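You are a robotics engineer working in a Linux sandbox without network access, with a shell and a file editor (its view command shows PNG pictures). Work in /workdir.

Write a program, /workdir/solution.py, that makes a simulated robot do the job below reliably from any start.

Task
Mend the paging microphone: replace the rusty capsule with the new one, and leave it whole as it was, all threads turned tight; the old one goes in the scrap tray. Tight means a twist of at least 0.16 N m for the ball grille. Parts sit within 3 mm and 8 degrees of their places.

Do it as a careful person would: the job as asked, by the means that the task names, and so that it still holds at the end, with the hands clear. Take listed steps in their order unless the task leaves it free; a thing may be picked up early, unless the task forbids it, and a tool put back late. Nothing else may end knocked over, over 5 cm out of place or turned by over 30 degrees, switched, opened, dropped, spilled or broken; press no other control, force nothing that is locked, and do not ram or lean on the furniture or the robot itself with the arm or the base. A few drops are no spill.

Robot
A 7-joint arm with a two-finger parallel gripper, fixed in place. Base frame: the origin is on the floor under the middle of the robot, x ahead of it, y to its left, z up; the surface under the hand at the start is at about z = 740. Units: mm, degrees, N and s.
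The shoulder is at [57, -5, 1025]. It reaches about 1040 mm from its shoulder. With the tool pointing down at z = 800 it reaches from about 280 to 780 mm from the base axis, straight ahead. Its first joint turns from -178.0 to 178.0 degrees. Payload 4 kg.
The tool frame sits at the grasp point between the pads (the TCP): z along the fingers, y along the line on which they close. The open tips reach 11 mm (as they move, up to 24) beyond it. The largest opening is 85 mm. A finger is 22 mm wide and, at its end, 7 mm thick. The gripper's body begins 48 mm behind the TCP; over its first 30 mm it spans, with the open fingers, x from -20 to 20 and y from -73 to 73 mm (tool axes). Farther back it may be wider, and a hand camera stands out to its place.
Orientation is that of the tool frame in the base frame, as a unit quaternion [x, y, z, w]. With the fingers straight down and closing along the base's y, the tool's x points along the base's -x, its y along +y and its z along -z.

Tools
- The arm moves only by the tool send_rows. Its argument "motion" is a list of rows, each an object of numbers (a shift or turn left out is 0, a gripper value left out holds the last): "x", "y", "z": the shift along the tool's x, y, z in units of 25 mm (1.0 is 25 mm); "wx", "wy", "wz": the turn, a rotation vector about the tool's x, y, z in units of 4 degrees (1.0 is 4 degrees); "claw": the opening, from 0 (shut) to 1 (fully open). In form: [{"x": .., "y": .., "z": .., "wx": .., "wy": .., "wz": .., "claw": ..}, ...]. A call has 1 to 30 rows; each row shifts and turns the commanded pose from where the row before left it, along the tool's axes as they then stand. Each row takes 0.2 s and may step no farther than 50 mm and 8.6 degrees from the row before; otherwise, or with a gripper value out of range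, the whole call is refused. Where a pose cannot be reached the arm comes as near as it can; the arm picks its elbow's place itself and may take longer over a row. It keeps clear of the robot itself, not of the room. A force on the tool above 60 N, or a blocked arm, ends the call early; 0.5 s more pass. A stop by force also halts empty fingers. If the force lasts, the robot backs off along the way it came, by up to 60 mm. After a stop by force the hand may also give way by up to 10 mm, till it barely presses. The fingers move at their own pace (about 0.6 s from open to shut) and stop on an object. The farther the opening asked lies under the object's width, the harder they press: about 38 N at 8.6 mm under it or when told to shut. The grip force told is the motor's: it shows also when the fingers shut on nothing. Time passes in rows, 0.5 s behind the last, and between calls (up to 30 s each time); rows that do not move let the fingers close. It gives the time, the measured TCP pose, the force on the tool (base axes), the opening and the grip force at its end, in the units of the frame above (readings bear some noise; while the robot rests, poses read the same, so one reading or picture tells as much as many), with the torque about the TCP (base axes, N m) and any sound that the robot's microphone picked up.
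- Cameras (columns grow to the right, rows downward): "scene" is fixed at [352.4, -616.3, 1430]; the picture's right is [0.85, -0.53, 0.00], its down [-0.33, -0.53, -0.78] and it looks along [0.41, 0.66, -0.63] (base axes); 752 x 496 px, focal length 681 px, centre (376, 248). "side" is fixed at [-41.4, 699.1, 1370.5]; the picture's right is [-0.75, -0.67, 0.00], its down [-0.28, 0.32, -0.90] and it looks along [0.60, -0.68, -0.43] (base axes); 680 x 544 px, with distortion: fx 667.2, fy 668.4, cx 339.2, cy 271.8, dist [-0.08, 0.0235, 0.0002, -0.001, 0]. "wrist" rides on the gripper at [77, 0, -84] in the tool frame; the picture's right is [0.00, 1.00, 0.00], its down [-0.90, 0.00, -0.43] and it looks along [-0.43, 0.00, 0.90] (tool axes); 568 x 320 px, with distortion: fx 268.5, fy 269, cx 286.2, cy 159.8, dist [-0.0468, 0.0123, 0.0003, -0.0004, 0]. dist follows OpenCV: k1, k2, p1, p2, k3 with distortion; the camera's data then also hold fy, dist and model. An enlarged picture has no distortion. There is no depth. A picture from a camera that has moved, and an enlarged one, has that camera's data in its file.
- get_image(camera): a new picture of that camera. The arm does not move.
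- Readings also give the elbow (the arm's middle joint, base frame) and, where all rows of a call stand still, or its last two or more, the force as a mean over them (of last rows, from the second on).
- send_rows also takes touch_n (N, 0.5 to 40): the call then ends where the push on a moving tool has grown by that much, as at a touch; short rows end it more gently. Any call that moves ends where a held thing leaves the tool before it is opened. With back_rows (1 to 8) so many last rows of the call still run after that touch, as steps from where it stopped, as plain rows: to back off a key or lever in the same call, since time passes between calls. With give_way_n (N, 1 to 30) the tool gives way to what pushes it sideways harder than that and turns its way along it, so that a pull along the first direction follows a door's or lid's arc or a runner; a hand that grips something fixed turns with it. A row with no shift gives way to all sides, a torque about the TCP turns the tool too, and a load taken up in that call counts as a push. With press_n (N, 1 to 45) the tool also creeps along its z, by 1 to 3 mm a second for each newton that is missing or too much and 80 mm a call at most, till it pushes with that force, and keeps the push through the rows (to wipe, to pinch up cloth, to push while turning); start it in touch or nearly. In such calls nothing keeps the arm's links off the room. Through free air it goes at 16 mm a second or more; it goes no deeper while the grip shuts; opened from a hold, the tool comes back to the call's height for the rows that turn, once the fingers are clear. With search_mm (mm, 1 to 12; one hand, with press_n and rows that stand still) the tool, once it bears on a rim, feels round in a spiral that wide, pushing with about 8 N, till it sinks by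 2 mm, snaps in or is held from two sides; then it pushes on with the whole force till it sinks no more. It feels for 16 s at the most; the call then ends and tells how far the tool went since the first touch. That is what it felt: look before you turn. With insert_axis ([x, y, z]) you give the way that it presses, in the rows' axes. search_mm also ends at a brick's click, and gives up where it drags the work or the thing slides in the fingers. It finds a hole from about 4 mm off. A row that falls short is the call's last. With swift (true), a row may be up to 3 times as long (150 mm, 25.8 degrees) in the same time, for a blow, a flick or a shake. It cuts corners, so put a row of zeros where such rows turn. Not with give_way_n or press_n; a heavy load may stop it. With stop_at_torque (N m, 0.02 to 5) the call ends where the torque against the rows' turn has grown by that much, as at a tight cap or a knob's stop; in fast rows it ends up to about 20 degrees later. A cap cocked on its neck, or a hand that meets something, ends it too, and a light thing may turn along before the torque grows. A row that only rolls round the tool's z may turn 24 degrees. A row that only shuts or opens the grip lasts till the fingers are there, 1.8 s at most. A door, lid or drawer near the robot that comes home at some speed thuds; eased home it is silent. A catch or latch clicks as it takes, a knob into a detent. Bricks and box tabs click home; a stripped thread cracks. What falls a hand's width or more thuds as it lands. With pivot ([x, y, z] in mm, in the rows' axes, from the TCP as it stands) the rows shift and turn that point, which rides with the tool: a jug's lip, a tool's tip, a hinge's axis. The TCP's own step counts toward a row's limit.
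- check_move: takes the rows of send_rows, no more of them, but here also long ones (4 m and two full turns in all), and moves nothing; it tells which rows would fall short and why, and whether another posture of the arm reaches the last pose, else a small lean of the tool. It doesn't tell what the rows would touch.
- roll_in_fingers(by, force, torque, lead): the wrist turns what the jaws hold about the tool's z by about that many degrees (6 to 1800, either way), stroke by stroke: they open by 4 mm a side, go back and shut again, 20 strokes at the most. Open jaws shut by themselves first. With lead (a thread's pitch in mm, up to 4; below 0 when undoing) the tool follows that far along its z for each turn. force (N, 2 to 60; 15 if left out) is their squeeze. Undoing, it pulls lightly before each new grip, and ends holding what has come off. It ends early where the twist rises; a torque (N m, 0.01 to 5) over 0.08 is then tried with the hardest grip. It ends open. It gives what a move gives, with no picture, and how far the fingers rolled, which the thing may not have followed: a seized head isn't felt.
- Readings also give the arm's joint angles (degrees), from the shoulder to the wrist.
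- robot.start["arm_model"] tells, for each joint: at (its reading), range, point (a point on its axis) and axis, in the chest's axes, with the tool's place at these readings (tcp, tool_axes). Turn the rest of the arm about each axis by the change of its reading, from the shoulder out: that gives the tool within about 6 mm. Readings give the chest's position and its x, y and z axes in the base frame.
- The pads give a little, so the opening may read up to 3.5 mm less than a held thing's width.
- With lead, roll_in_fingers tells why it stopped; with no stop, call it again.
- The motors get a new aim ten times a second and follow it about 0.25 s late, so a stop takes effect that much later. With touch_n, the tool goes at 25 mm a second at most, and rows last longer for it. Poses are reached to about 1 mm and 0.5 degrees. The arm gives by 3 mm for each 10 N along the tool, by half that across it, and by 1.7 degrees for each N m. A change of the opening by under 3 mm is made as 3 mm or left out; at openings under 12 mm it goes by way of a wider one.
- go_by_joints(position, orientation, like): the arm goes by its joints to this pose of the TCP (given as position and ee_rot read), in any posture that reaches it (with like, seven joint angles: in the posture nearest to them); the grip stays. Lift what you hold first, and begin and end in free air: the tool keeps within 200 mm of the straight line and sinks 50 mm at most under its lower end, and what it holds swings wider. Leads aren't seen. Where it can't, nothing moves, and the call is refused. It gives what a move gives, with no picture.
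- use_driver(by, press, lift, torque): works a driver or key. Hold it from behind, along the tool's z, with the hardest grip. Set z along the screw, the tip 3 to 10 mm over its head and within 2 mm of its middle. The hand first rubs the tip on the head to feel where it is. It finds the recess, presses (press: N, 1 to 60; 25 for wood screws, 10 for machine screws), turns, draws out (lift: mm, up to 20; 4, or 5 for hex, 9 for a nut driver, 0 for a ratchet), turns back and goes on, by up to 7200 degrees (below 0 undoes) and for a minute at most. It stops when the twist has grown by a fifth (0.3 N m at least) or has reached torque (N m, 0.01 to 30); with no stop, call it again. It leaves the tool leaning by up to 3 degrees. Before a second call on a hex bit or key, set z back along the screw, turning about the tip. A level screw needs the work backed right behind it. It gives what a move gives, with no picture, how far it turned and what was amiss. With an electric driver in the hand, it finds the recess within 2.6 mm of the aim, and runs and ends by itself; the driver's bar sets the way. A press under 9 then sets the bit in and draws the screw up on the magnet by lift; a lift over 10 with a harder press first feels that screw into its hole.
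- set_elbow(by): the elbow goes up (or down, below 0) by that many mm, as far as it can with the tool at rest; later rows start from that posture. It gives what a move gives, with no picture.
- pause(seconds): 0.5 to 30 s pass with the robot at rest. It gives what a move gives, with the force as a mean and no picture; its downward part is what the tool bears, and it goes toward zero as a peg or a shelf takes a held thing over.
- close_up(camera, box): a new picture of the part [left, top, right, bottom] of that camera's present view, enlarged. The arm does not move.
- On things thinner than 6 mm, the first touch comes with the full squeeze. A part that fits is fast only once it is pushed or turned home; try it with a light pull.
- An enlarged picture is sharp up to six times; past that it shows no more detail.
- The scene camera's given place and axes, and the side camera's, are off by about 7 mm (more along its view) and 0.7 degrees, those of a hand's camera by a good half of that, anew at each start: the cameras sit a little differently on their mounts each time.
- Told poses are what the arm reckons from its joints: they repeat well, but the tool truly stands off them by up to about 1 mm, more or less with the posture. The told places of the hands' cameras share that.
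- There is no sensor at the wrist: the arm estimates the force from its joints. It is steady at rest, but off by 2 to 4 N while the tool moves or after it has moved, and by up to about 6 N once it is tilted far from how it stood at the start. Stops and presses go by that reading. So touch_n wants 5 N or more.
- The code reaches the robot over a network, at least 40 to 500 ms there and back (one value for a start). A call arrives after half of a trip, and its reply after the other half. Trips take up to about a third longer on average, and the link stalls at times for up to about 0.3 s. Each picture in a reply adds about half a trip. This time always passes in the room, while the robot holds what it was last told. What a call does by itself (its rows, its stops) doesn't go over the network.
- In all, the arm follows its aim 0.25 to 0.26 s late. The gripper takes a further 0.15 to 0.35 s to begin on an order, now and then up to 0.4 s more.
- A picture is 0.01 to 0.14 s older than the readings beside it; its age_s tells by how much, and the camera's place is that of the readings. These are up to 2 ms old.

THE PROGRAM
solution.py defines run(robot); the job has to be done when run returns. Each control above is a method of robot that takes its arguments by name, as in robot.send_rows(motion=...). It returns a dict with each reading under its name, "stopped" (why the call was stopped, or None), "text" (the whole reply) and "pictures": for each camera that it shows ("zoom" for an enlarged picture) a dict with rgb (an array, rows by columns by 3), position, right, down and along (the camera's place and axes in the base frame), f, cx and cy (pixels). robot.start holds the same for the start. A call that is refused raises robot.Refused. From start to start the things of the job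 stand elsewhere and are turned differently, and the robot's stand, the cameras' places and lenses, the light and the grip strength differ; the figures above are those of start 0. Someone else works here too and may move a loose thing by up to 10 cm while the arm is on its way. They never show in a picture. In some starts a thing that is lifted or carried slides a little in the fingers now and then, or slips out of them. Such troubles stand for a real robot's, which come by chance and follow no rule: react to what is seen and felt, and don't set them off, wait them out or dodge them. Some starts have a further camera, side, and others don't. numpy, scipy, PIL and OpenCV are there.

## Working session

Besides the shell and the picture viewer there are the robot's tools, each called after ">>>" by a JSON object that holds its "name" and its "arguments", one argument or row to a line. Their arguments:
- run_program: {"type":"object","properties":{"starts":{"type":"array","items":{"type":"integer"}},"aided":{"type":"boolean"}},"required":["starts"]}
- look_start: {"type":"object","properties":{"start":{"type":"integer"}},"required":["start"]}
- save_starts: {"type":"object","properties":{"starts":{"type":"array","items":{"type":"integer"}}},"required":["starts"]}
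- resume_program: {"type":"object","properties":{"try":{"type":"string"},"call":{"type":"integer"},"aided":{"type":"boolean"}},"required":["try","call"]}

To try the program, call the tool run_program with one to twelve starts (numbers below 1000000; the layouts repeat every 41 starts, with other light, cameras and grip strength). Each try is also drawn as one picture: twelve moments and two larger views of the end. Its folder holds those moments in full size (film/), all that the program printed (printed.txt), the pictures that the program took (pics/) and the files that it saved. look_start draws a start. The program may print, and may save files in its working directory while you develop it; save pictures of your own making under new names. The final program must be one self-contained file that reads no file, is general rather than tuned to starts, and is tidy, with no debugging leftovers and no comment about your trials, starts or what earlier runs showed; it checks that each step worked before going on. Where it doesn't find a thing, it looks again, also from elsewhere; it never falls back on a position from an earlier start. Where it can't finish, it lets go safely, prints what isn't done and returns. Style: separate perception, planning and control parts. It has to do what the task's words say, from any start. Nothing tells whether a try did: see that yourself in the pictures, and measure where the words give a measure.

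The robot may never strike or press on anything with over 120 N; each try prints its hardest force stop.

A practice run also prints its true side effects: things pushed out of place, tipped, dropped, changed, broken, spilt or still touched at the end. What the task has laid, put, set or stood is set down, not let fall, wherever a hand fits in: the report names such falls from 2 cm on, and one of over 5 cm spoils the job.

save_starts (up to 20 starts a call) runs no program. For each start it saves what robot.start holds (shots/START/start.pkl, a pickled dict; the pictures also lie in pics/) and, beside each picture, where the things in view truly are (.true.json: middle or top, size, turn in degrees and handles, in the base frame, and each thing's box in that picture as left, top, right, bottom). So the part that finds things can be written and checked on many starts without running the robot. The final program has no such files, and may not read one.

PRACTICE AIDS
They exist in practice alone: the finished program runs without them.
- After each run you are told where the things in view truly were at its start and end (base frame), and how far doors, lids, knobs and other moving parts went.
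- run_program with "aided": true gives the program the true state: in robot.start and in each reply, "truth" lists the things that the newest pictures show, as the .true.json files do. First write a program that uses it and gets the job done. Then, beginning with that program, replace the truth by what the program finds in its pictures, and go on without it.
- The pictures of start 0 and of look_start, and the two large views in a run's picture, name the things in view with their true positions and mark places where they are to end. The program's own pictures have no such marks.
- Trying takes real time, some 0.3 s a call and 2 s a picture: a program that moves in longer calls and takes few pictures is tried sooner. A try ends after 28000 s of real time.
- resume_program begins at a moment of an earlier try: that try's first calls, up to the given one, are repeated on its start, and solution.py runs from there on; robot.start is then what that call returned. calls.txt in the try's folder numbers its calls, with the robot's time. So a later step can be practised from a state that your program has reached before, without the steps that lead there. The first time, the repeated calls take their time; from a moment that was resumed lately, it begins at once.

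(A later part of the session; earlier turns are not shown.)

View /workdir/dev/m.png

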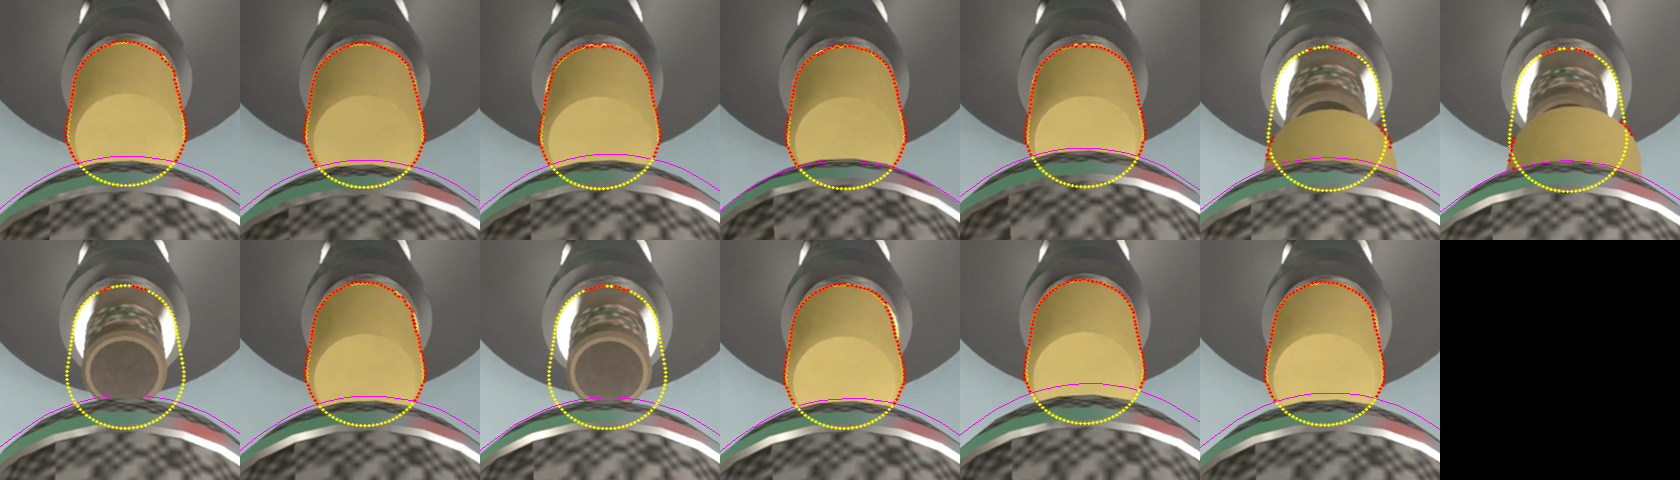

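```bash
cd /workdir; wc -l dev/src/*.py; cat dev/build.sh; cat dev/src/10_head.py dev/src/20_camera.py dev/src/25_fit.py
```

```text
  105 dev/src/10_head.py
  128 dev/src/20_camera.py
  147 dev/src/25_fit.py
  209 dev/src/30_things.py
   72 dev/src/35_bench.py
   37 dev/src/38_eyes.py
   50 dev/src/40_paths.py
   90 dev/src/42_hand.py
  134 dev/src/44_grasps.py
  111 dev/src/50_arm.py
   77 dev/src/60_carrier.py
  125 dev/src/62_scout.py
  283 dev/src/70_job.py
 1568 total
#!/bin/bash
# build.sh [final | hook | experiment.py]
cd /workdir
case "$1" in
 final) cat dev/src/*.py > solution.py;;
 hook) cat dev/src/*.py dev/hook.py $(ls dev/hook2.py 2>/dev/null) > solution.py;;
 *) cat dev/src/*.py $1 dev/hook.py > solution.py;;
esac
python3 -m py_compile solution.py && wc -l solution.py
"""Mends the paging microphone: grille off, foam off, rusty capsule to the scrap tray,
new capsule in, foam on, grille screwed tight.

Lengths are in mm, angles in degrees, forces in N; places are in the base frame.
"""
import itertools
import re
from dataclasses import dataclass, field, replace
from functools import cache
from typing import Callable

import cv2
import numpy as np
from scipy.spatial.transform import Rotation

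UP = np.array([0.0, 0.0, 1.0])


def unit(v):
    v = np.asarray(v, float)
    return v / np.maximum(np.linalg.norm(v, axis=-1, keepdims=True), 1e-9)


def at_height(point, z):
    return np.array([point[0], point[1], z], float)


def level_distance(a, b):
    return float(np.hypot(a[0] - b[0], a[1] - b[1]))


def bearing(degrees):
    """The level unit vector at this angle from the base's x."""
    return np.array([np.cos(np.radians(degrees)), np.sin(np.radians(degrees)), 0.0])


def heading_of(v):
    return float(np.degrees(np.arctan2(v[1], v[0])))


def angle_between(a, b):
    return float(np.degrees(np.arccos(np.clip(unit(a) @ unit(b), -1, 1))))


def wrapped(degrees):
    return (degrees + 180) % 360 - 180


def rotation(vector):
    """The matrix of a rotation vector in degrees."""
    return Rotation.from_rotvec(np.asarray(vector, float), degrees=True).as_matrix()


def rotation_vector(matrix):
    return Rotation.from_matrix(matrix).as_rotvec(degrees=True)


def swing(a, b):
    """The shortest rotation that takes direction a to direction b."""
    return rotation(unit(np.cross(a, b)) * angle_between(a, b))


def frame_about(axis):
    """Axes (as columns) whose third one is the given axis."""
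    first = unit(np.cross(axis, [0.0, 1.0, 0.0] if abs(axis[2]) > 0.7 else UP))
    return np.column_stack([first, np.cross(axis, first), axis])


@dataclass(frozen=True)
class Pose:
    """Where a round part is: its middle, and its axis from its lower to its upper end."""
    centre: np.ndarray
    axis: np.ndarray = field(default_factory=UP.copy)

    @property
    def tilt(self):
        return angle_between(self.axis, UP)

    @property
    def frame(self):
        return Frame(self.centre, frame_about(self.axis))


@dataclass(frozen=True)
class Frame:
    """A pose of the tool: the TCP, and the tool's axes as columns."""
    origin: np.ndarray
    axes: np.ndarray

    def shifted(self, by):
        return Frame(self.origin + by, self.axes)

    def at_height(self, z):
        return Frame(at_height(self.origin, z), self.axes)

    def points(self, local):
        return local @ self.axes.T + self.origin

    def to_base(self, pose):
        return Pose(self.points(pose.centre), self.axes @ pose.axis)

    def to_tool(self, pose):
        return Pose((pose.centre - self.origin) @ self.axes, pose.axis @ self.axes)


# ======================================================================================
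# Perception: pictures
# ======================================================================================

def fingertip_reach(width):
    """How far the fingertips stand beyond the TCP at this opening."""
    return float(np.interp(width, [0, 20, 35, 50, 66, 85], [23.7, 23.5, 22.3, 20.2, 16.8, 11.0]))


def box_corners(xs, ys, zs):
    return np.array(list(itertools.product(xs, ys, zs)), float)


def sample(image, pixels):
    """Interpolated values of an image at a grid (rows, columns, 2) of pixel positions."""
    pixels = pixels.astype(np.float32)
    return cv2.remap(image, pixels[..., 0], pixels[..., 1], cv2.INTER_LINEAR, borderMode=cv2.BORDER_REPLICATE)


def morph(image, operation, pixels, form=cv2.MORPH_ELLIPSE):
    size = 2 * max(1, round(pixels / 2)) + 1
    return cv2.morphologyEx(image, operation, cv2.getStructuringElement(form, (size, size)))


class View:
    """A picture and its camera. The mount (shift and turn in the camera's axes) corrects its told pose."""

    def __init__(self, picture, mount=np.zeros(6)):
        self.rgb = cv2.GaussianBlur(picture['rgb'].astype(np.float32), (0, 0), 0.9)
        self.size = np.array(self.rgb.shape[1::-1])
        self.told = Frame(np.array(picture['position'], float),
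                          np.column_stack([picture['right'], picture['down'], picture['along']]))
        self.focal = np.array([picture['f'], picture.get('fy', picture['f'])])
        self.middle = np.array([picture['cx'], picture['cy']]) - 0.5
        self.distortion = picture.get('dist', (0.0, 0.0))
        self.remount(mount)
        self.open = np.ones(self.rgb.shape[:2], np.uint8)
        self._cues = {}

    def remount(self, mount):
        self.mount = mount
        self.origin = self.told.points(mount[:3])
        self.axes = self.told.axes @ rotation(mount[3:])

    def hide(self, points):
        """Marks what lies behind the hull of these points as not shown."""
        pixels = np.clip(self.project(points), -1e4, 1e4)
        cv2.fillConvexPoly(self.open, cv2.convexHull(pixels.astype(np.int32)), 0)

    def hide_fingers(self, hand, width):
        tip = fingertip_reach(width)
        inner = width / 2 - 1
        for side in (-1, 1):
            pad = box_corners((-13, 13), side * np.array([inner, inner + 11]), (tip + 2, tip - 39))
            back = box_corners((-13, 13), side * np.array([inner, inner + 19]), (tip - 3, tip - 39))
            links = box_corners((-21, 21), side * np.array([inner, inner + 26]), (tip - 33, -60))
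            knuckle = box_corners((-21, 21), side * np.array([inner, 75]), (-42, -60))
            self.hide(hand.points(np.vstack([pad, back])))
            self.hide(hand.points(np.vstack([links, knuckle])))

    def project(self, points):
        local = (points - self.origin) @ self.axes
        flat = local[..., :2] / np.maximum(local[..., 2:], 1e-3)
        r2 = np.minimum((flat * flat).sum(-1, keepdims=True), 2.5)
        return flat * (1 + self.distortion[0] * r2 + self.distortion[1] * r2 * r2) * self.focal + self.middle

    def point_at(self, pixel, z):
        """Where the ray through a pixel meets this height; far away if it does not."""
        flat = warped = (np.asarray(pixel) - self.middle) / self.focal
        for _ in range(5):
            r2 = flat @ flat
            flat = warped / (1 + self.distortion[0] * r2 + self.distortion[1] * r2 * r2)
        ray = self.axes @ np.append(flat, 1)
        return at_height(self.origin + ray * (z - self.origin[2]) / min(ray[2], -1e-3), z)

    def shows(self, pixels):
        """Which of these pixel positions lie in the picture and clear of the fingers."""
        inside = ((pixels > 2) & (pixels < self.size - 3)).all(-1)
        index = np.clip(pixels, 0, self.size - 1).astype(int)
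        return inside & (self.open[index[..., 1], index[..., 0]] > 0)

    def magnification(self, point):
        """Pixels for each mm at this point."""
        return self.focal[0] / np.linalg.norm(point - self.origin)

    def cue(self, measure, point):
        """A measure of colour or texture over the picture, for things about as far as the point."""
        if measure not in self._cues:
            self._cues[measure] = measure(self.rgb, self.magnification(point)).astype(np.float32)
        return self._cues[measure]


def darkness(rgb, _):
    grey = rgb[..., 1:].mean(-1)
    return -grey / (np.percentile(grey, 75) + 10)


def dullness(rgb, _):
    return -np.log(rgb.max(-1) + 12)


def whiteness(rgb, _):
    return np.log(rgb.min(-1) + 12)


def blueness(rgb, _):
    r, g, b = np.moveaxis(rgb, -1, 0)
    return (b - (r + g) / 2) / (b + (r + g) / 2 + 16)


def yellowness(rgb, _):
    r, g, b = np.moveaxis(rgb, -1, 0)
    return (np.minimum(r, 1.3 * g) - b) / (r + b + 16)


def redness(rgb, _):
    r, g, b = np.moveaxis(rgb, -1, 0)
    return (r - np.maximum(g, b)) / (r + np.maximum(g, b) + 16)


def speckle(rgb, magnification):
    """High on the wire mesh of the grille, low on plain faces and on single edges."""
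    grey = np.log(rgb.mean(-1) + 12)
    grain = max(4 * magnification, 5)
    rough = morph(grey, cv2.MORPH_CLOSE, grain) - morph(grey, cv2.MORPH_OPEN, grain)
    return np.minimum(morph(morph(rough, cv2.MORPH_CLOSE, 0.75 * grain), cv2.MORPH_OPEN, 1.5 * grain), 0.3)


# ======================================================================================
# Perception: fitting outlines
# ======================================================================================

def circle(radius, z, angles=np.linspace(0, 2 * np.pi, 72, endpoint=False)):
    return np.column_stack([radius * np.cos(angles), radius * np.sin(angles), np.full(len(angles), float(z))])


def revolved(*profile):
    """Points on a surface of revolution, given as (radius, height) pairs."""
    return np.vstack([circle(radius, z) for radius, z in profile])


@dataclass(frozen=True, eq=False)
class Solid:
    """The hull of some points, which a cue sets off from its surroundings by at least the contrast."""
    surface: np.ndarray
    measure: Callable
    contrast: float
    play: float = 0.4           # how closely its outline is expected to fit

    def outline(self, eye):
        """Points of the outline seen from the eye, and their outward normals; all in the solid's own axes."""
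        surface = self.surface
        seen = (surface - eye) @ frame_about(unit(-eye))
        hull = cv2.convexHull((seen[:, :2] / seen[:, 2:]).astype(np.float32), returnPoints=False).ravel()
        loop = np.append(hull, hull[0])
        run = np.append(0, np.cumsum(np.linalg.norm(np.diff(seen[loop, :2] / seen[loop, 2:], axis=0), axis=1)))
        even = np.linspace(0, run[-1], 100, endpoint=False)
        points = np.column_stack([np.interp(even, run, surface[loop, i]) for i in range(3)])
        normals = unit(np.cross(np.roll(points, -1, 0) - np.roll(points, 1, 0), points - eye))
        outward = np.sign(((points - surface.mean(0)) * normals).sum(1))
        return points, normals * outward[:, None]


@dataclass(frozen=True)
class Band:
    """A coloured band round a cylinder."""
    radius: float
    low: float
    high: float
    measure: Callable
    contrast: float
    play: float = 0.4

    def outline(self, eye):
        facing = np.arctan2(eye[1], eye[0])
        half = np.arccos(min(0.99, self.radius / max(np.hypot(eye[0], eye[1]), 1e-3)))
        angles = facing + np.linspace(-0.8, 0.8, 30) * half
        points, normals = [], []
        for z, sign in ((self.low, -1), (self.high, 1)):
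            points.append(circle(self.radius, z, angles))
            across = unit(np.cross(circle(1, 0, angles + np.pi / 2), points[-1] - eye))
            normals.append(across * np.sign(across[:, 2:]) * sign)
            normals.append(circle(1, 0, np.full(15, facing + sign * half)))
            points.append(normals[-1] * self.radius + np.outer(np.linspace(self.low + 1, self.high - 1, 15), UP))
        return np.vstack(points), np.vstack(normals)


@dataclass(frozen=True)
class Edges:
    """The edges found in one view near a shape's outline."""
    view: View
    points: np.ndarray
    pixels: np.ndarray
    normals: np.ndarray
    scale: float
    expected: int

    def misses(self, points):
        """How far (mm) these points lie outside the edges."""
        return ((self.view.project(points) - self.pixels) * self.normals).sum(1)


def find_edges(view, shape, frame, reach):
    """Looks up to `reach` mm to both sides of the outline for the strongest fall of the shape's cue."""
    points, normals = shape.outline((view.origin - frame.origin) @ frame.axes)
    points, normals = frame.points(points), normals @ frame.axes.T
    pixels = view.project(points)
    outward = view.project(points + 0.1 * normals) - pixels
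    scale = np.maximum(np.linalg.norm(outward, axis=1) / 0.1, 1e-3)
    outward = unit(outward)
    span, window = max(3, int(reach * np.median(scale))), max(2, round(0.4 * np.median(scale)))
    steps = np.arange(-span - window, span + window + 1)
    profiles = sample(view.cue(shape.measure, frame.origin), pixels[:, None] + outward[:, None] * steps[:, None])
    kernel = np.concatenate([np.ones(window), [0], -np.ones(window)])[None] / window
    fall = cv2.filter2D(profiles, -1, kernel)[:, window:-window]
    best = np.clip(fall.argmax(1), 1, 2 * span - 1)
    before, peak, after = (fall[np.arange(len(best)), best + k] for k in (-1, 0, 1))
    offset = best - span + np.clip(0.5 * (before - after) / np.minimum(before - 2 * peak + after, -1e-9), -1, 1)
    found = pixels + outward * offset[:, None]
    visible = view.shows(pixels)
    good = visible & view.shows(found) & (peak > shape.contrast)
    return Edges(view, points[good], found[good], (outward / scale[:, None])[good],
                 float(np.median(scale)), int(visible.sum()))


def support_at(views, shape, pose):
    """The share of the visible outline that lies on edges."""
    edges = [find_edges(view, shape, pose.frame, 3.75 * shape.play) for view in views]
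    met = sum(int((np.abs(e.misses(e.points)) < shape.play + 0.5 / e.scale).sum()) for e in edges)
    return met / max(sum(e.expected for e in edges), 25 * len(edges))


@dataclass(frozen=True)
class Fit:
    pose: Pose
    support: float
    mount: np.ndarray


def fit(views, shape, start, shift, turn=0.0, axes=np.eye(3), reach=5.0, remount=0.0):
    """Fits the pose of a shape to its edges in the views.

    `shift` and `turn` tell how far the pose may be from the start, along and about the given axes;
    `remount` tells the same for the camera's mount.
    """
    slack = np.concatenate([np.broadcast_to(shift, 3), np.broadcast_to(turn, 3), np.broadcast_to(remount, 6)])
    free = np.flatnonzero(slack)
    mount = views[0].mount
    state = np.zeros(12)

    def apply(change):
        if np.any(remount):
            for view in views:
                view.remount(mount + change[6:])
        return Pose(start.centre + axes @ change[:3], rotation(axes @ change[3:6]) @ start.axis)

    def misses(change):
        moved = apply(change)
        spin = swing(pose.axis, moved.axis)
        return np.concatenate([e.misses((e.points - pose.centre) @ spin.T + moved.centre) for e in edges])

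    for span in np.geomspace(reach, 3 * shape.play, 5):
        pose = apply(state)
        edges = [find_edges(view, shape, pose.frame, span) for view in views]
        slopes = np.column_stack([(misses(state + 0.05 * np.eye(12)[i]) - misses(state)) / 0.05
                                  for i in free])
        for tolerance in np.geomspace(span, span / 4, 4):
            miss = misses(state)
            weights = 1 / (1 + (miss / tolerance) ** 2) ** 2
            stiffness = slopes.T @ (slopes * weights[:, None]) + np.diag(slack[free] ** -2.0)
            state[free] -= np.linalg.solve(stiffness, slopes.T @ (weights * miss) + state[free] / slack[free] ** 2)
    pose = apply(state)
    return Fit(pose, support_at(views, shape, pose), mount + state[6:])
```

```bash
cd /workdir; cat dev/src/30_things.py dev/src/35_bench.py dev/src/38_eyes.py
```

```text
# ======================================================================================
# Perception: the things of the job
# ======================================================================================

TABLE_TOP = 740.0
BOARD_TOP = TABLE_TOP + 9
TRAY_FLOOR = BOARD_TOP + 4
NECK_TOP = BOARD_TOP + 97


@dataclass(frozen=True, eq=False)
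class Part:
    """A round part of the microphone. Heights along its axis are counted from its middle."""
    name: str
    shape: object               # what is fitted to the pictures
    lower_end: object           # what tells its lower end from its upper one
    stands_out: float           # by how much its cue exceeds that of its surroundings
    radius: float
    half_length: float
    holdable: tuple             # the stretch of its axis that the pads may hold
    grip_height: float          # the TCP's height when it is held from above
    gaps: tuple                 # by how much the fingers may open beyond its width to take it
    give: float                 # how far it is squeezed if it is soft; a hard part gets the full grip
    seat: float                 # the height of its middle on the microphone, in the base frame

    def seated(self, microphone):
        return Pose(at_height(microphone, self.seat))

    def rest_height(self, axis):
        """The height of its middle over a level surface when it stands or lies with this axis."""
        return self.half_length if abs(axis[2]) > 0.9 else self.radius


BALL = [(24.8 * np.cos(a), 24.8 * np.sin(a)) for a in np.radians(np.arange(-48, 90, 8))]
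GRILLE = Part('ball grille', Solid(revolved(*BALL, (25.7, -1.5), (25.7, 1.5)), speckle, 0.06), None, 0.1,
              radius=26, half_length=25, holdable=(-2, 2), grip_height=4, gaps=(33, 10), give=0,
              seat=BOARD_TOP + 115)
FOAM = Part('foam liner', Solid(revolved((13.5, -14.5), (13.5, 11.3), (11.4, 14.5)), yellowness, 0.06),
            Solid(revolved((10.3, -14.5), (10.3, -14.4)), dullness, 0.08), 0.15,
            radius=13.5, half_length=14.5, holdable=(-13, 11), grip_height=14.5, gaps=(16, 6), give=2.5,
            seat=BOARD_TOP + 111.5)
NEW_CAPSULE = Part('new capsule', Band(9.9, -4.6, 9.2, blueness, 0.025),
                   Solid(revolved((4.8, -15.5), (5.5, -14.7), (5.5, -10)), dullness, 0.2), 0.07,
                   radius=10, half_length=15.5, holdable=(-9, 14), grip_height=20, gaps=(14, 5), give=0,
                   seat=BOARD_TOP + 106.5)
RUSTY_CAPSULE = replace(NEW_CAPSULE, name='rusty capsule', stands_out=0.08,
                        shape=Solid(revolved((5.5, -15.5), (10, -9.5), (10, 14.5), (9, 15.5)), redness, 0.02))
BASE = Solid(revolved((59.95, 6.4), (59.95, 14.7)), darkness, 0.06)


@dataclass(frozen=True, eq=False)
class Prism:
    """An upright block on the table; its footprint is a rounded rectangle, or only the wall round one."""
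    centre: np.ndarray
    top: float
    rounding: float
    half_length: float = 0.0
    half_width: float = 0.0
    heading: float = 0.0
    wall: float = 0.0

    def margin(self, points):
        """The level distance from the footprint, negative inside it."""
        offset = points[..., :2] - self.centre[:2]
        along = np.abs(offset @ bearing(self.heading)[:2]) - self.half_length
        across = np.abs(offset @ bearing(self.heading + 90)[:2]) - self.half_width
        outside = np.hypot(np.maximum(along, 0), np.maximum(across, 0))
        return outside + np.minimum(np.maximum(along, across), 0) - self.rounding

    def distance(self, points):
        margin, over = self.margin(points), points[..., 2] - self.top
        if self.wall:
            margin = np.abs(margin + self.wall / 2) - self.wall / 2
        return np.hypot(np.maximum(margin, 0), np.maximum(over, 0)) + np.minimum(np.maximum(margin, over), 0)


@dataclass(frozen=True)
class Fixture:
    """A thing on the bench that is only looked at: its form, and the cue that shows it."""
    name: str
    form: Prism
    depth: float
    measure: Callable
    contrast: float


BOARD = Fixture('board', Prism(np.zeros(3), BOARD_TOP, 1, 239, 119), 0.5, blueness, 0.02)
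TRAY = Fixture('scrap tray', Prism(np.zeros(3), BOARD_TOP + 22, 8, 47, 34.5, wall=4), 20, redness, 0.08)
HOLDER = Fixture('capsule holder', Prism(np.zeros(3), BOARD_TOP + 11, 22), 0.5, whiteness, 0.1)
FOOT = Fixture('microphone', Prism(np.zeros(3), BOARD_TOP + 14, 60), 8, dullness, 0.15)


def match(views, fixture, middle, extent):
    """The place and heading, up to `extent` from the middle, where a fixture's footprint stands out most."""
    form = fixture.form
    size = np.hypot(form.half_length, form.half_width) + form.rounding
    cell = float(np.clip(size / 20, 2, 6))

    def grid(half):
        ticks = np.arange(-int(half / cell), int(half / cell) + 1) * cell
        return np.stack([*np.meshgrid(ticks, ticks, indexing='ij'), np.zeros((len(ticks),) * 2)], -1)

    points = grid(extent + size) + at_height(middle, form.top)
    layer = np.zeros(points.shape[:2], np.float32)
    for view in views:
        pixels = view.project(points)
        cue, seen = sample(view.cue(fixture.measure, middle), pixels), view.shows(pixels)
        if seen.any():
            layer += seen * np.clip(cue - np.median(cue[seen]), -4 * fixture.contrast, 4 * fixture.contrast)
    allowed = np.abs(points - middle)[..., :2].max(-1) <= extent
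    best = (-np.inf, form)
    for heading in range(0, 180, 4) if form.half_length else [0]:
        margin = replace(form, heading=heading).margin(grid(size + 5 * cell))
        inside, outside = (margin < 0) & (margin > -5 * cell), (margin >= 0) & (margin < 5 * cell)
        kernel = (inside / inside.sum() - outside / outside.sum()).astype(np.float32)
        score = np.where(allowed, cv2.filter2D(layer, -1, kernel, borderType=cv2.BORDER_CONSTANT), -np.inf)
        peak = np.unravel_index(score.argmax(), score.shape)
        if score[peak] > best[0]:
            best = (score[peak], replace(form, centre=points[peak], heading=heading))
    return best[1]


def measure_fixture(views, fixture, middle, extent):
    """A fixture's footprint fitted to the views, or None if its outline isn't there."""
    rough = match(views, fixture, middle, extent)
    corners = box_corners((-rough.half_width, rough.half_width), (0, fixture.depth),
                          (-rough.half_length, rough.half_length))
    surface = (corners[:, None] + circle(rough.rounding, 0)[::3, [0, 2, 1]]).reshape(-1, 3)
    found = fit(views, Solid(surface, fixture.measure, fixture.contrast, play=1.5),
                Pose(rough.centre, bearing(rough.heading)), shift=(8, 8, 0), turn=(0, 0, 4), reach=10)
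    if found.support < 0.5:
        return None
    return replace(rough, centre=found.pose.centre, heading=heading_of(found.pose.axis))


def measure_microphone(views, near, extent, height_slack=0):
    """The middle of the microphone's base on the board, up to `extent` from a point, or None."""
    rough = match(views, FOOT, near, extent).centre
    found = fit(views, BASE, Pose(at_height(rough, BOARD_TOP)), shift=(10, 10, height_slack), reach=10)
    return at_height(found.pose.centre, BOARD_TOP) if found.support > 0.4 else None


def holds_something(view, tray):
    """Whether a patch the size of a capsule covers the red of the tray."""
    ticks = np.arange(-60, 60, 2.0)
    points = at_height(tray.centre, TRAY_FLOOR + 10) + np.stack(np.meshgrid(ticks, ticks, [0]), -1).reshape(-1, 3)
    pixels = view.project(points[tray.margin(points) < -tray.wall - 3])
    red = sample(view.cue(redness, tray.centre), pixels[view.shows(pixels)][None])
    return 4 * (red < 0.55 * np.median(red)).sum() > 120


def blobs(view, part, near):
    """Pixels at the middle of patches that may be this part, the likeliest first."""
    size = part.radius * view.magnification(near)
    cue = view.cue(part.shape.measure, near)
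    relief = morph(cue, cv2.MORPH_TOPHAT, 3.4 * size, cv2.MORPH_RECT)
    found = []
    for level in part.stands_out * np.array([1, 2]):
        mask = morph(((relief > level) * view.open).astype(np.uint8), cv2.MORPH_OPEN, 0.2 * size)
        count, labels = cv2.connectedComponents(mask)
        for patch in (labels == i for i in range(1, count)):
            share = patch.sum() / (np.pi * size ** 2)
            if not 0.08 < share < 3.5:
                continue
            away = cv2.distanceTransform((~patch).astype(np.uint8), cv2.DIST_L2, 3)
            inner, outer = np.percentile(cue[patch], 75), np.percentile(cue[(away > 0.3 * size) & (away < 0.8 * size)], 88)
            if inner - outer > 0.6 * part.stands_out:
                middle = np.argwhere(patch & (cue > (inner + outer) / 2)).mean(0)[::-1]
                if all(np.linalg.norm(middle - other) > size for _, other in found):
                    found.append(((inner - outer) * min(share, 0.5), middle))
    return [pixel for _, pixel in sorted(found, key=lambda item: -item[0])]


def pose_on_bench(views, part, pixel, floor):
    """The pose of a part that stands or lies at this pixel of the first view, or None if it isn't there."""
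    def start(axis):
        pose = Pose(views[0].point_at(pixel, floor + part.rest_height(axis)), axis)
        outline, _ = part.shape.outline((views[0].origin - pose.centre) @ pose.frame.axes)
        middle = pose.frame.points(outline).mean(0)
        return Pose(pose.centre + views[0].point_at(pixel, middle[2]) - middle, axis)

    def merit(found):
        end = support_at(views, part.lower_end, found.pose) if part.lower_end else 0
        return found.support + 0.5 * end + 0.1 * (found.pose.tilt < 1)

    fits = [fit(views, part.shape, start(UP), shift=6, reach=7)]
    if part is not GRILLE:
        fits.append(fit(views, part.shape, start(-UP), shift=6, reach=7))
        fits += [fit(views, part.shape, start(bearing(h)), shift=6, turn=25, reach=7) for h in range(0, 360, 30)]
    best = max(fits, key=merit)
    return best.pose if shown_in_all(views, part, best.pose) else None


def shown_in_all(views, part, pose):
    return all(support_at([view], part.shape, pose) > 0.35 for view in views)


def part_on_neck(views, microphone):
    """The uppermost part on the microphone and its pose; (None, None) if there is none, or only the rusty capsule."""
    for part in (GRILLE, FOAM, NEW_CAPSULE):
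        seat = part.seated(microphone)
        fits = [fit(views, part.shape, Pose(seat.centre + lift * UP), shift=(2, 2, 6), reach=5,
                    turn=0 if part is GRILLE else 3) for lift in (0, 12, 24)]
        best = max(fits, key=lambda found: found.support)
        if shown_in_all(views, part, best.pose):
            return part, best.pose
    return None, None


@dataclass
class Bench:
    """What has been seen of the bench."""
    board: Prism
    microphone: np.ndarray
    tray: Prism = None
    holder: Prism = None
    stack: list = field(default_factory=list)       # the parts on the microphone, from below
    loose: dict = field(default_factory=dict)       # the last seen poses of the parts that are not
    blocked: list = field(default_factory=list)     # spots on which nothing could be set down

    @property
    def away(self):
        """The level direction across the board that leads away from the robot."""
        across = bearing(self.board.heading + 90)
        return across * np.sign(across @ self.board.centre)

    @property
    def summit(self):
        """The height of the microphone as it stands now."""
        return max([NECK_TOP] + [part.seat + part.half_length for part in self.stack])

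    def place(self, back, left):
        """A point on the table, measured from the middle of the board."""
        return at_height(self.board.centre + back * self.away + left * np.cross(UP, self.away), TABLE_TOP)

    def floor(self, point):
        if self.in_tray(point):
            return TRAY_FLOOR
        if self.holder and self.holder.margin(point) < -self.holder.rounding / 2:
            return self.holder.top - 5
        return BOARD_TOP if self.board.margin(point) < 0 else TABLE_TOP

    def in_tray(self, point):
        return self.tray is not None and self.tray.margin(point) < -self.tray.wall

    def in_work_area(self, point):
        """Whether a point is on or round the board, and short of whatever stands behind it."""
        offset = point - self.board.centre
        back, aside = offset @ self.away, abs(offset @ np.cross(UP, self.away))
        return -420 < back < 140 and aside < (350 if back > -40 else 520)

    def surfaces(self):
        """What things rest on."""
        found = [Prism(self.board.centre, TABLE_TOP, 5000), self.board]
        return found + ([replace(self.tray, top=TRAY_FLOOR, wall=0)] if self.tray else [])

    def obstacles(self, without=None):
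        microphone = [(60, BOARD_TOP + 15), (52, BOARD_TOP + 19), (40, BOARD_TOP + 23), (19, NECK_TOP - 7), (13.5, NECK_TOP)]
        microphone += [(part.radius, part.seat + part.half_length) for part in self.stack if part is not without]
        found = [Prism(self.microphone, top, radius) for radius, top in microphone]
        found += [Prism(pose.centre, pose.centre[2] + part.rest_height(pose.axis), part.radius,
                        part.half_length * np.hypot(*pose.axis[:2]) / 2, heading=heading_of(pose.axis))
                  for part, pose in self.loose.items() if part is not without]
        return found + [self.behind()] + [prism for prism in (self.tray, self.holder) if prism]

    def behind(self):
        """The space behind the board, where other things stand."""
        return replace(self.board, centre=self.place(345, 0), top=1010, half_length=700, half_width=200)

    def headroom(self):
        """What a travelling hand keeps out of: the space of the loose things, and that round the microphone."""
        return [Prism(self.board.centre, BOARD_TOP + 62, 5000), Prism(self.microphone, self.summit + 14, 55),
                self.behind()]

    def sightings(self, view, part):
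        """The points of the work area at which this view may show the part, the likeliest first."""
        height = BOARD_TOP + part.radius
        points = [view.point_at(pixel, height) for pixel in blobs(view, part, view.point_at(view.size / 2, height))]
        return [point for point in points if self.in_work_area(point)]


class Eyes:
    """Takes the pictures, and knows how the wrist camera truly sits on the hand."""

    def __init__(self, robot, arm):
        self.robot, self.arm = robot, arm
        self.first_hand, self.first_view = arm.frame, View(robot.start['pictures']['wrist'])

    def fixed(self):
        return [View(self.robot.get_image(camera=name)['pictures'][name])
                for name in self.robot.start['pictures'] if name != 'wrist']

    def wide(self):
        return self._wrist_view(self.robot.get_image(camera='wrist')['pictures']['wrist'])

    def close(self, point, half_size):
        """An enlarged wrist picture of what lies within half_size of the point."""
        point = self.first_hand.points(self.arm.frame.to_tool(Pose(point)).centre)
        pixel, half = self.first_view.project(point), half_size * self.first_view.magnification(point)
        low = np.clip(pixel - half, 0, self.first_view.size - 24)
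        high = np.clip(pixel + half, low + 24, self.first_view.size)
        box = [int(edge) for edge in (*low, *high)]
        return self._wrist_view(self.robot.close_up(camera='wrist', box=box)['pictures']['zoom'])

    def calibrate(self, views, microphone):
        """Fits the camera's mount, and the microphone's place, to views of its base from all round."""
        found = fit(views, BASE, Pose(microphone), shift=(10, 10, 0), reach=10, remount=(4, 4, 6, 0.4, 0.4, 0.4))
        if found.support < 0.5:
            return None
        self.first_view.remount(found.mount)
        return found.pose.centre

    def _wrist_view(self, picture):
        view = View(picture, self.first_view.mount)
        view.hide_fingers(self.arm.frame, self.arm.width)
        return view
```

```bash
cd /workdir; cat dev/src/40_paths.py dev/src/42_hand.py dev/src/44_grasps.py dev/src/50_arm.py
```

```text
# ======================================================================================
# Planning: paths
# ======================================================================================

SHOULDER = np.array([60.0, 0.0, 1025.0])


def azimuth(point):
    return heading_of(point - SHOULDER)


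def tool_axes(heading, lean=np.zeros(3)):
    """The tool pointing down with its camera toward the heading, then turned by the level rotation vector `lean`."""
    return rotation(lean) @ np.column_stack([bearing(heading), bearing(heading - 90), -UP])


def attitude(frame):
    """The inverse of tool_axes: the camera's heading from the arm's own, and the lean."""
    lean = swing(-UP, frame.axes[:, 2])
    return wrapped(heading_of(lean.T @ frame.axes[:, 0]) - azimuth(frame.origin)), rotation_vector(lean)


def above(point, z, twist=0.0):
    """The tool pointing down over a point, its camera `twist` degrees from facing away from the robot."""
    return Frame(at_height(point, z), tool_axes(azimuth(point) + twist))


def turn_between(a, b):
    return float(np.linalg.norm(rotation_vector(a.axes.T @ b.axes)))


def straight_path(start, goal, step, turn):
    """Frames along the straight line, on which the camera never swings past the side that faces the robot."""
    (twist0, lean0), (twist1, lean1) = attitude(start), attitude(goal)
    heading0, heading1 = twist0 + azimuth(start.origin), twist1 + azimuth(goal.origin)
    sweep = np.hypot(heading1 - heading0, np.linalg.norm(lean1 - lean0))
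    count = max(1, int(np.ceil(max(np.linalg.norm(goal.origin - start.origin) / step, sweep / turn))))
    return [Frame(start.origin + share * (goal.origin - start.origin),
                  tool_axes(heading0 + share * (heading1 - heading0), lean0 + share * (lean1 - lean0)))
            for share in np.arange(1, count + 1) / count]


def rows_through(frames):
    rows = []
    for a, b in zip(frames, frames[1:]):
        values = [*((b.origin - a.origin) @ a.axes / 25), *(rotation_vector(a.axes.T @ b.axes) / 4)]
        rows.append(dict(zip(('x', 'y', 'z', 'wx', 'wy', 'wz'), np.round(values, 6).tolist())))
    return rows


# ======================================================================================
# Planning: room for the hand, and ease for the arm
# ======================================================================================

UPPER_ARM, FOREARM, HAND_LENGTH = 421.0, 314.0, 310.0
PAD_HALF_WIDTH, PAD_LENGTH = 11.0, 37.0


def box_points(xs, ys, zs, spacing):
    ticks = [np.linspace(low, high, int(np.ceil(abs(high - low) / spacing)) + 1) for low, high in (xs, ys, zs)]
    return box_corners(*ticks)


HAND_BODY = np.vstack([box_points((-20, 20), (-73, 73), (-78, -48), 20),
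                       box_points((-43, 43), (-43, 43), (-300, -78), 24),
                       box_points((-62, -40), (-25, 25), (-130, -90), 20),
                       box_points((62, 98), (-18, 18), (-115, -82), 18),
                       box_points((40, 80), (-45, 45), (-165, -140), 20)])


@cache
def finger_points(opening):
    tip, inner, across = fingertip_reach(opening), opening / 2, (-PAD_HALF_WIDTH, PAD_HALF_WIDTH)
    finger = np.vstack([box_points(across, (inner, inner + 7.5), (tip - 4, tip), 4),
                        box_points(across, (inner, inner + 15), (tip - PAD_LENGTH, tip - 6), 8),
                        box_points((-20, 20), (inner, inner + 32), (-48, tip - 33), 14)])
    return np.vstack([finger, finger * [1, -1, 1]])


def clearance(points, prisms):
    return min(float(prism.distance(points).min()) for prism in prisms)


def room(bench, part, frame, opening, width):
    """The room to spare round the hand as it closes on a part, or opens from it; negative if there is none."""
    fingers = frame.points(np.vstack([finger_points(opening), finger_points(width)]))
    surfaces, obstacles = bench.surfaces(), bench.obstacles(without=part)
    if clearance(fingers, surfaces) < 1.4:
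        return -1.0
    return min(clearance(fingers, obstacles) - 1.2, clearance(frame.points(HAND_BODY), surfaces + obstacles) - 10)


def strain(frame):
    """How awkward a pose is for the arm with its elbow up: near 0 when easy, over 1 when too much."""
    along = frame.axes[:, 2]
    line = frame.origin - HAND_LENGTH * along - SHOULDER
    span = np.linalg.norm(line)
    level = unit(np.cross(UP, line))
    sag = np.arccos(np.clip((span ** 2 + FOREARM ** 2 - UPPER_ARM ** 2) / (2 * span * FOREARM), -1, 1))
    forearm = rotation(level * np.degrees(sag)) @ unit(line)
    hinge = unit(np.cross(forearm, along))
    loads = [(span - 530) / 187, (angle_between(forearm, along) - 65) / 47, angle_between(hinge, level) / 125,
             angle_between(hinge, -frame.axes[:, 1]) / 160, attitude(frame)[0] / 155]
    return float(np.sum(np.power(loads, 6)))


def lean_of(frame):
    return angle_between(frame.axes[:, 2], -UP)


def roll_of(frame):
    """How far from level the line is on which the fingers close, as a sine."""
    return abs(frame.axes[2, 1])


def travel_height(bench, start, goal, load):
    """The lowest height at which the tool, with the points of what it carries, passes over everything."""
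    points = np.vstack([finger_points(0), finger_points(85), HAND_BODY, load])
    path = [start] + straight_path(start, goal, 25, 15)
    height, headroom = max(start.origin[2], goal.origin[2]), bench.headroom()
    while height < 1060 and any(clearance(frame.at_height(height).points(points), headroom) < 0 for frame in path):
        height += 8
    return height


def viewpoint(bench, target, distance, twist, lean=0.0):
    """The tool aimed at a target from above; it leans outward as far as the arm needs, and keeps off everything."""
    def aimed(angle, back):
        axes = tool_axes(azimuth(target) + twist, angle * bearing(azimuth(target) - 90))
        return Frame(target - back * axes[:, 2], axes)

    def fits(frame):
        span = np.linalg.norm(frame.origin - HAND_LENGTH * frame.axes[:, 2] - SHOULDER)
        points = frame.points(np.vstack([finger_points(0), finger_points(85), HAND_BODY]))
        return span < 690 and (bench is None or clearance(points, bench.headroom()) >= 0)

    options = [aimed(lean + more, distance + back) for back in range(0, 200, 20) for more in range(0, 31, 5)]
    return next(filter(fits, options), options[-1])


# ======================================================================================
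# Planning: grasps and places
# ======================================================================================

@dataclass(frozen=True, eq=False)
class Grip:
    """A way to hold a part: its pose in the tool frame, and its width between the pads."""
    part: Part
    pose: Pose
    width: float
    weakness: float = 0.0
    leaves_end_free: bool = True

    @property
    def from_above(self):
        return self.pose.axis[2] < -0.8

    @property
    def squeeze(self):
        """The opening to ask for."""
        return self.width - self.part.give if self.part.give else 0.0

    @property
    def points(self):
        """The rims of the held part, in the tool frame."""
        part = self.part
        return self.pose.frame.points(revolved((part.radius, -part.half_length), (part.radius, part.half_length))[::6])

    def frames(self, target, most_lean):
        """The tool frames in which the held part has the target pose, all round its axis."""
        turns = rotation(np.outer(np.arange(0, 360, 10), UP))
        return [Frame(target.centre - axes @ self.pose.centre, axes)
                for axes in frame_about(target.axis) @ turns @ frame_about(self.pose.axis).T
                if -axes[2, 2] >= np.cos(np.radians(most_lean))]


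@dataclass(frozen=True)
class Grasp:
    grip: Grip
    frame: Frame
    opening: float
    cost: float

    @property
    def way_out(self):
        """The steepest direction in which the part leaves the open fingers."""
        closing = self.frame.axes[:, 1]
        return unit(UP - closing * (closing @ UP))


def top_grip(part):
    return Grip(part, Pose(part.grip_height * UP, -UP), 2 * part.radius)


def side_grips(part):
    """Grips across the part, with the fingers slanted to its axis and the camera looking at its side."""
    width, (low, high) = 2 * part.radius, part.holdable
    tip, run = fingertip_reach(width), np.arange(-40, 40, 0.5)
    forms = [*itertools.product((15, 30), (12, 15)),
             *itertools.product((40, 50, 60, 75, 90, 110, 135, -90, -110, -130), (4, 6, 8))]
    for slant, depth in forms:
        axis = rotation([0, slant, 0]) @ -UP
        deeper = unit(UP - axis * axis[2])
        line = deeper * (tip * deeper[2] + PAD_HALF_WIDTH * abs(deeper[0]) - depth) + np.outer(run, axis)
        chord = line[(np.abs(line[:, 0]) <= PAD_HALF_WIDTH) & (line[:, 2] <= tip)]
        half = len(chord) / 4
        for station in np.arange(low + 2, high, 3.0):
            held = min(station + half, high) - max(station - half, low)
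            centre = chord.mean(0) - station * axis
            lowest = ((finger_points(width) - centre) @ axis).min()
            if held >= 7:
                yield Grip(part, Pose(centre, axis), width, 6 / held + 2 / depth, lowest > low + 1.5)


def end_grips(part):
    """Grips from end to end, for a part that lies too close to something else."""
    width = 2 * part.half_length
    for depth, offset, side in itertools.product((5, 8), (0, -4, 4), (-1, 1)):
        pose = Pose(np.array([offset, 0, fingertip_reach(width) - depth]), np.array([0.0, side, 0.0]))
        yield Grip(part, pose, width, 1 + 2 / depth + abs(offset) / 10, False)


def easiest_frame(bench, grip, targets, most_lean):
    """The tool frame that brings a held part to one of the target poses with the least strain, or None."""
    frames = [frame for target in targets for frame in grip.frames(target, most_lean)]
    for frame in sorted(frames, key=lambda frame: strain(frame) + 3 * roll_of(frame)):
        if strain(frame) < 1 and room(bench, grip.part, frame, grip.width + 10, grip.width) >= 0:
            return frame
    return None


def plan_mounting(bench, grip):
    """The tool frame that holds the part in its seat on the microphone, or None if the grip is no good for it."""
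    if not grip.leaves_end_free:
        return None
    return easiest_frame(bench, grip, [grip.part.seated(bench.microphone)], 76)


def plan_setting_down(bench, grip, spot):
    """The tool frame that stands the part on a spot, or else lays it there so that it is easy to take up."""
    axes = [UP] if grip.from_above else [bearing(azimuth(spot) + side * 110) for side in (-1, 1)]
    targets = [Pose(at_height(spot, bench.floor(spot) + grip.part.rest_height(axis)), axis) for axis in axes]
    return easiest_frame(bench, grip, targets, 52)


def plan_grasps(bench, part, pose, to_mount):
    """The grasps of a loose part, the best first. Those that allow no mounting count as worse if it is wanted."""
    grips = [top_grip(part)] if part is GRILLE else [top_grip(part), *side_grips(part), *end_grips(part)]
    options = []
    for grip in grips:
        frames = [frame for frame in grip.frames(pose, 52) if roll_of(frame) < 0.45 and strain(frame) < 1]
        mounting = plan_mounting(bench, grip) if to_mount and frames else None
        sequel = strain(mounting) + lean_of(mounting) / 50 if mounting else 4.5 * to_mount
        for frame in frames:
            cost = grip.weakness + sequel + strain(frame) + 4 * roll_of(frame)
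            options += [Grasp(grip, frame, min(grip.width + gap, 85), cost + 5 / gap) for gap in part.gaps]
    grasps = []
    for grasp in sorted(options, key=lambda grasp: grasp.cost):
        spare = min(room(bench, part, grasp.frame.shifted(back * grasp.way_out), grasp.opening, grasp.grip.width)
                    for back in (0, 10))
        if spare >= 0:
            grasps.append(replace(grasp, cost=grasp.cost + 1 / (1 + spare)))
        if len(grasps) >= 12:
            break
    return sorted(grasps, key=lambda grasp: grasp.cost)


def parking_spots(bench, part):
    """Spots on the table in front of the board, those with the most room round them first."""
    spots = [bench.place(back, left) for back in (-185, -200) for left in (60, -60, 0, 120, -120)]
    others = [pose.centre for other, pose in bench.loose.items() if other is not part] + bench.blocked
    return sorted(spots, key=lambda spot: -min([115] + [level_distance(spot, other) for other in others]))


# ======================================================================================
# Control: the arm
# ======================================================================================

class Mishap(Exception):
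    """A step has not gone as planned, so that the bench has to be looked at anew."""


class Arm:
    """Moves the tool; keeps the pose that was commanded, the latest reading and the sounds that were heard."""
    ROW_SHIFT, ROW_TURN, ROW_ROLL = 25.0, 7.5, 23.0

    def __init__(self, robot):
        self.robot = robot
        self.reading = robot.start
        self.aim, self.aim_checks = self.frame, 1
        self.sounds = []

    @property
    def frame(self):
        return Frame(np.array(self.reading['position'], float), Rotation.from_quat(self.reading['ee_rot']).as_matrix())

    @property
    def width(self):
        return self.reading['gripper_width']

    @property
    def squeeze(self):
        return self.reading['finger_force']

    @property
    def torque(self):
        """The torque about the vertical that the work puts on the tool."""
        return self.reading['ft_torque'][2]

    def _take(self, reply):
        self.reading = reply
        for line in reply['text'].splitlines():
            if line.startswith('heard'):
                self.sounds += re.findall(r'snap|pop|thud|crack', line)
        return reply['stopped']

    def _lose_aim(self):
        self.aim, self.aim_checks = self.frame, 0

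    def check_aim(self):
        """In free air the measured pose scatters about the commanded one, so it corrects the record of that."""
        gap, turn = self.frame.origin - self.aim.origin, rotation_vector(self.frame.axes @ self.aim.axes.T)
        self.aim_checks = 1 if np.linalg.norm(gap) > 3 or np.linalg.norm(turn) > 2 else min(self.aim_checks + 1, 4)
        self.aim = Frame(self.aim.origin + gap / self.aim_checks, rotation(turn / self.aim_checks) @ self.aim.axes)

    def follow(self, frames, **options):
        """Runs through the frames and tells why the tool was stopped, if it was."""
        for first in range(0, len(frames), 30):
            start, leg = self.aim, frames[first:first + 30]
            stopped = self._take(self.robot.send_rows(motion=rows_through([start] + leg), **options))
            self.aim = leg[-1]
            if stopped and 'lies on the row' in stopped:
                way = unit(leg[-1].origin - start.origin)
                self.aim = start.shifted(way * (way @ (self.frame.origin - start.origin)))
            elif stopped or 'press_n' in options or 'give_way_n' in options:
                self._lose_aim()
            if stopped:
                return stopped
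        return None

    def move(self, goal, step=ROW_SHIFT, **options):
        """Goes to a goal in free air."""
        stopped = self.follow(straight_path(self.aim, goal, step, self.ROW_TURN), **options)
        if stopped:
            raise Mishap(stopped)
        self.check_aim()

    def rise(self, by, step=ROW_SHIFT, **options):
        self.move(self.aim.shifted(by * UP), step, **options)

    def feel(self, goal, force, step=3.0):
        """Goes toward a goal until the tool meets this force; tells whether it was stopped."""
        return bool(self.follow(straight_path(self.aim, goal, step, self.ROW_TURN), touch_n=force))

    def press_down(self, force, rows, **options):
        down = (-UP @ self.aim.axes).tolist()
        return self.follow([self.aim] * rows, press_n=force, insert_axis=down, **options)

    def roll(self, degrees, step=ROW_ROLL, sink=0.0, **options):
        """Turns the tool about its own z, while it sinks along it."""
        shares = np.linspace(0, 1, int(np.ceil(abs(degrees) / step)) + 1)[1:]
        return self.follow([Frame(self.aim.points(share * sink * UP), self.aim.axes @ rotation(share * degrees * UP))
                            for share in shares], **options)

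    def grip(self, opening):
        for _ in range(3):
            if not self._take(self.robot.send_rows(motion=[{'claw': min(opening / 85, 1.0)}])):
                return
            self._lose_aim()

    def can_follow(self, goals):
        """Whether the arm reaches all the way through these goals."""
        path = [self.aim]
        for goal in goals:
            path += straight_path(path[-1], goal, 70, 25)
        return 'fall short' not in self.robot.check_move(motion=rows_through(path)[:30])['text']

    def go_by_joints(self, goal):
        """Goes to a goal high over the bench, with the elbow up and the wrist in the middle of its range."""
        self._take(self.robot.go_by_joints(position=goal.origin.tolist(),
                                           orientation=Rotation.from_matrix(goal.axes).as_quat().tolist(),
                                           like=[azimuth(goal.origin), 30, 0, 70, 0, 80, 0]))
        self._lose_aim()
```

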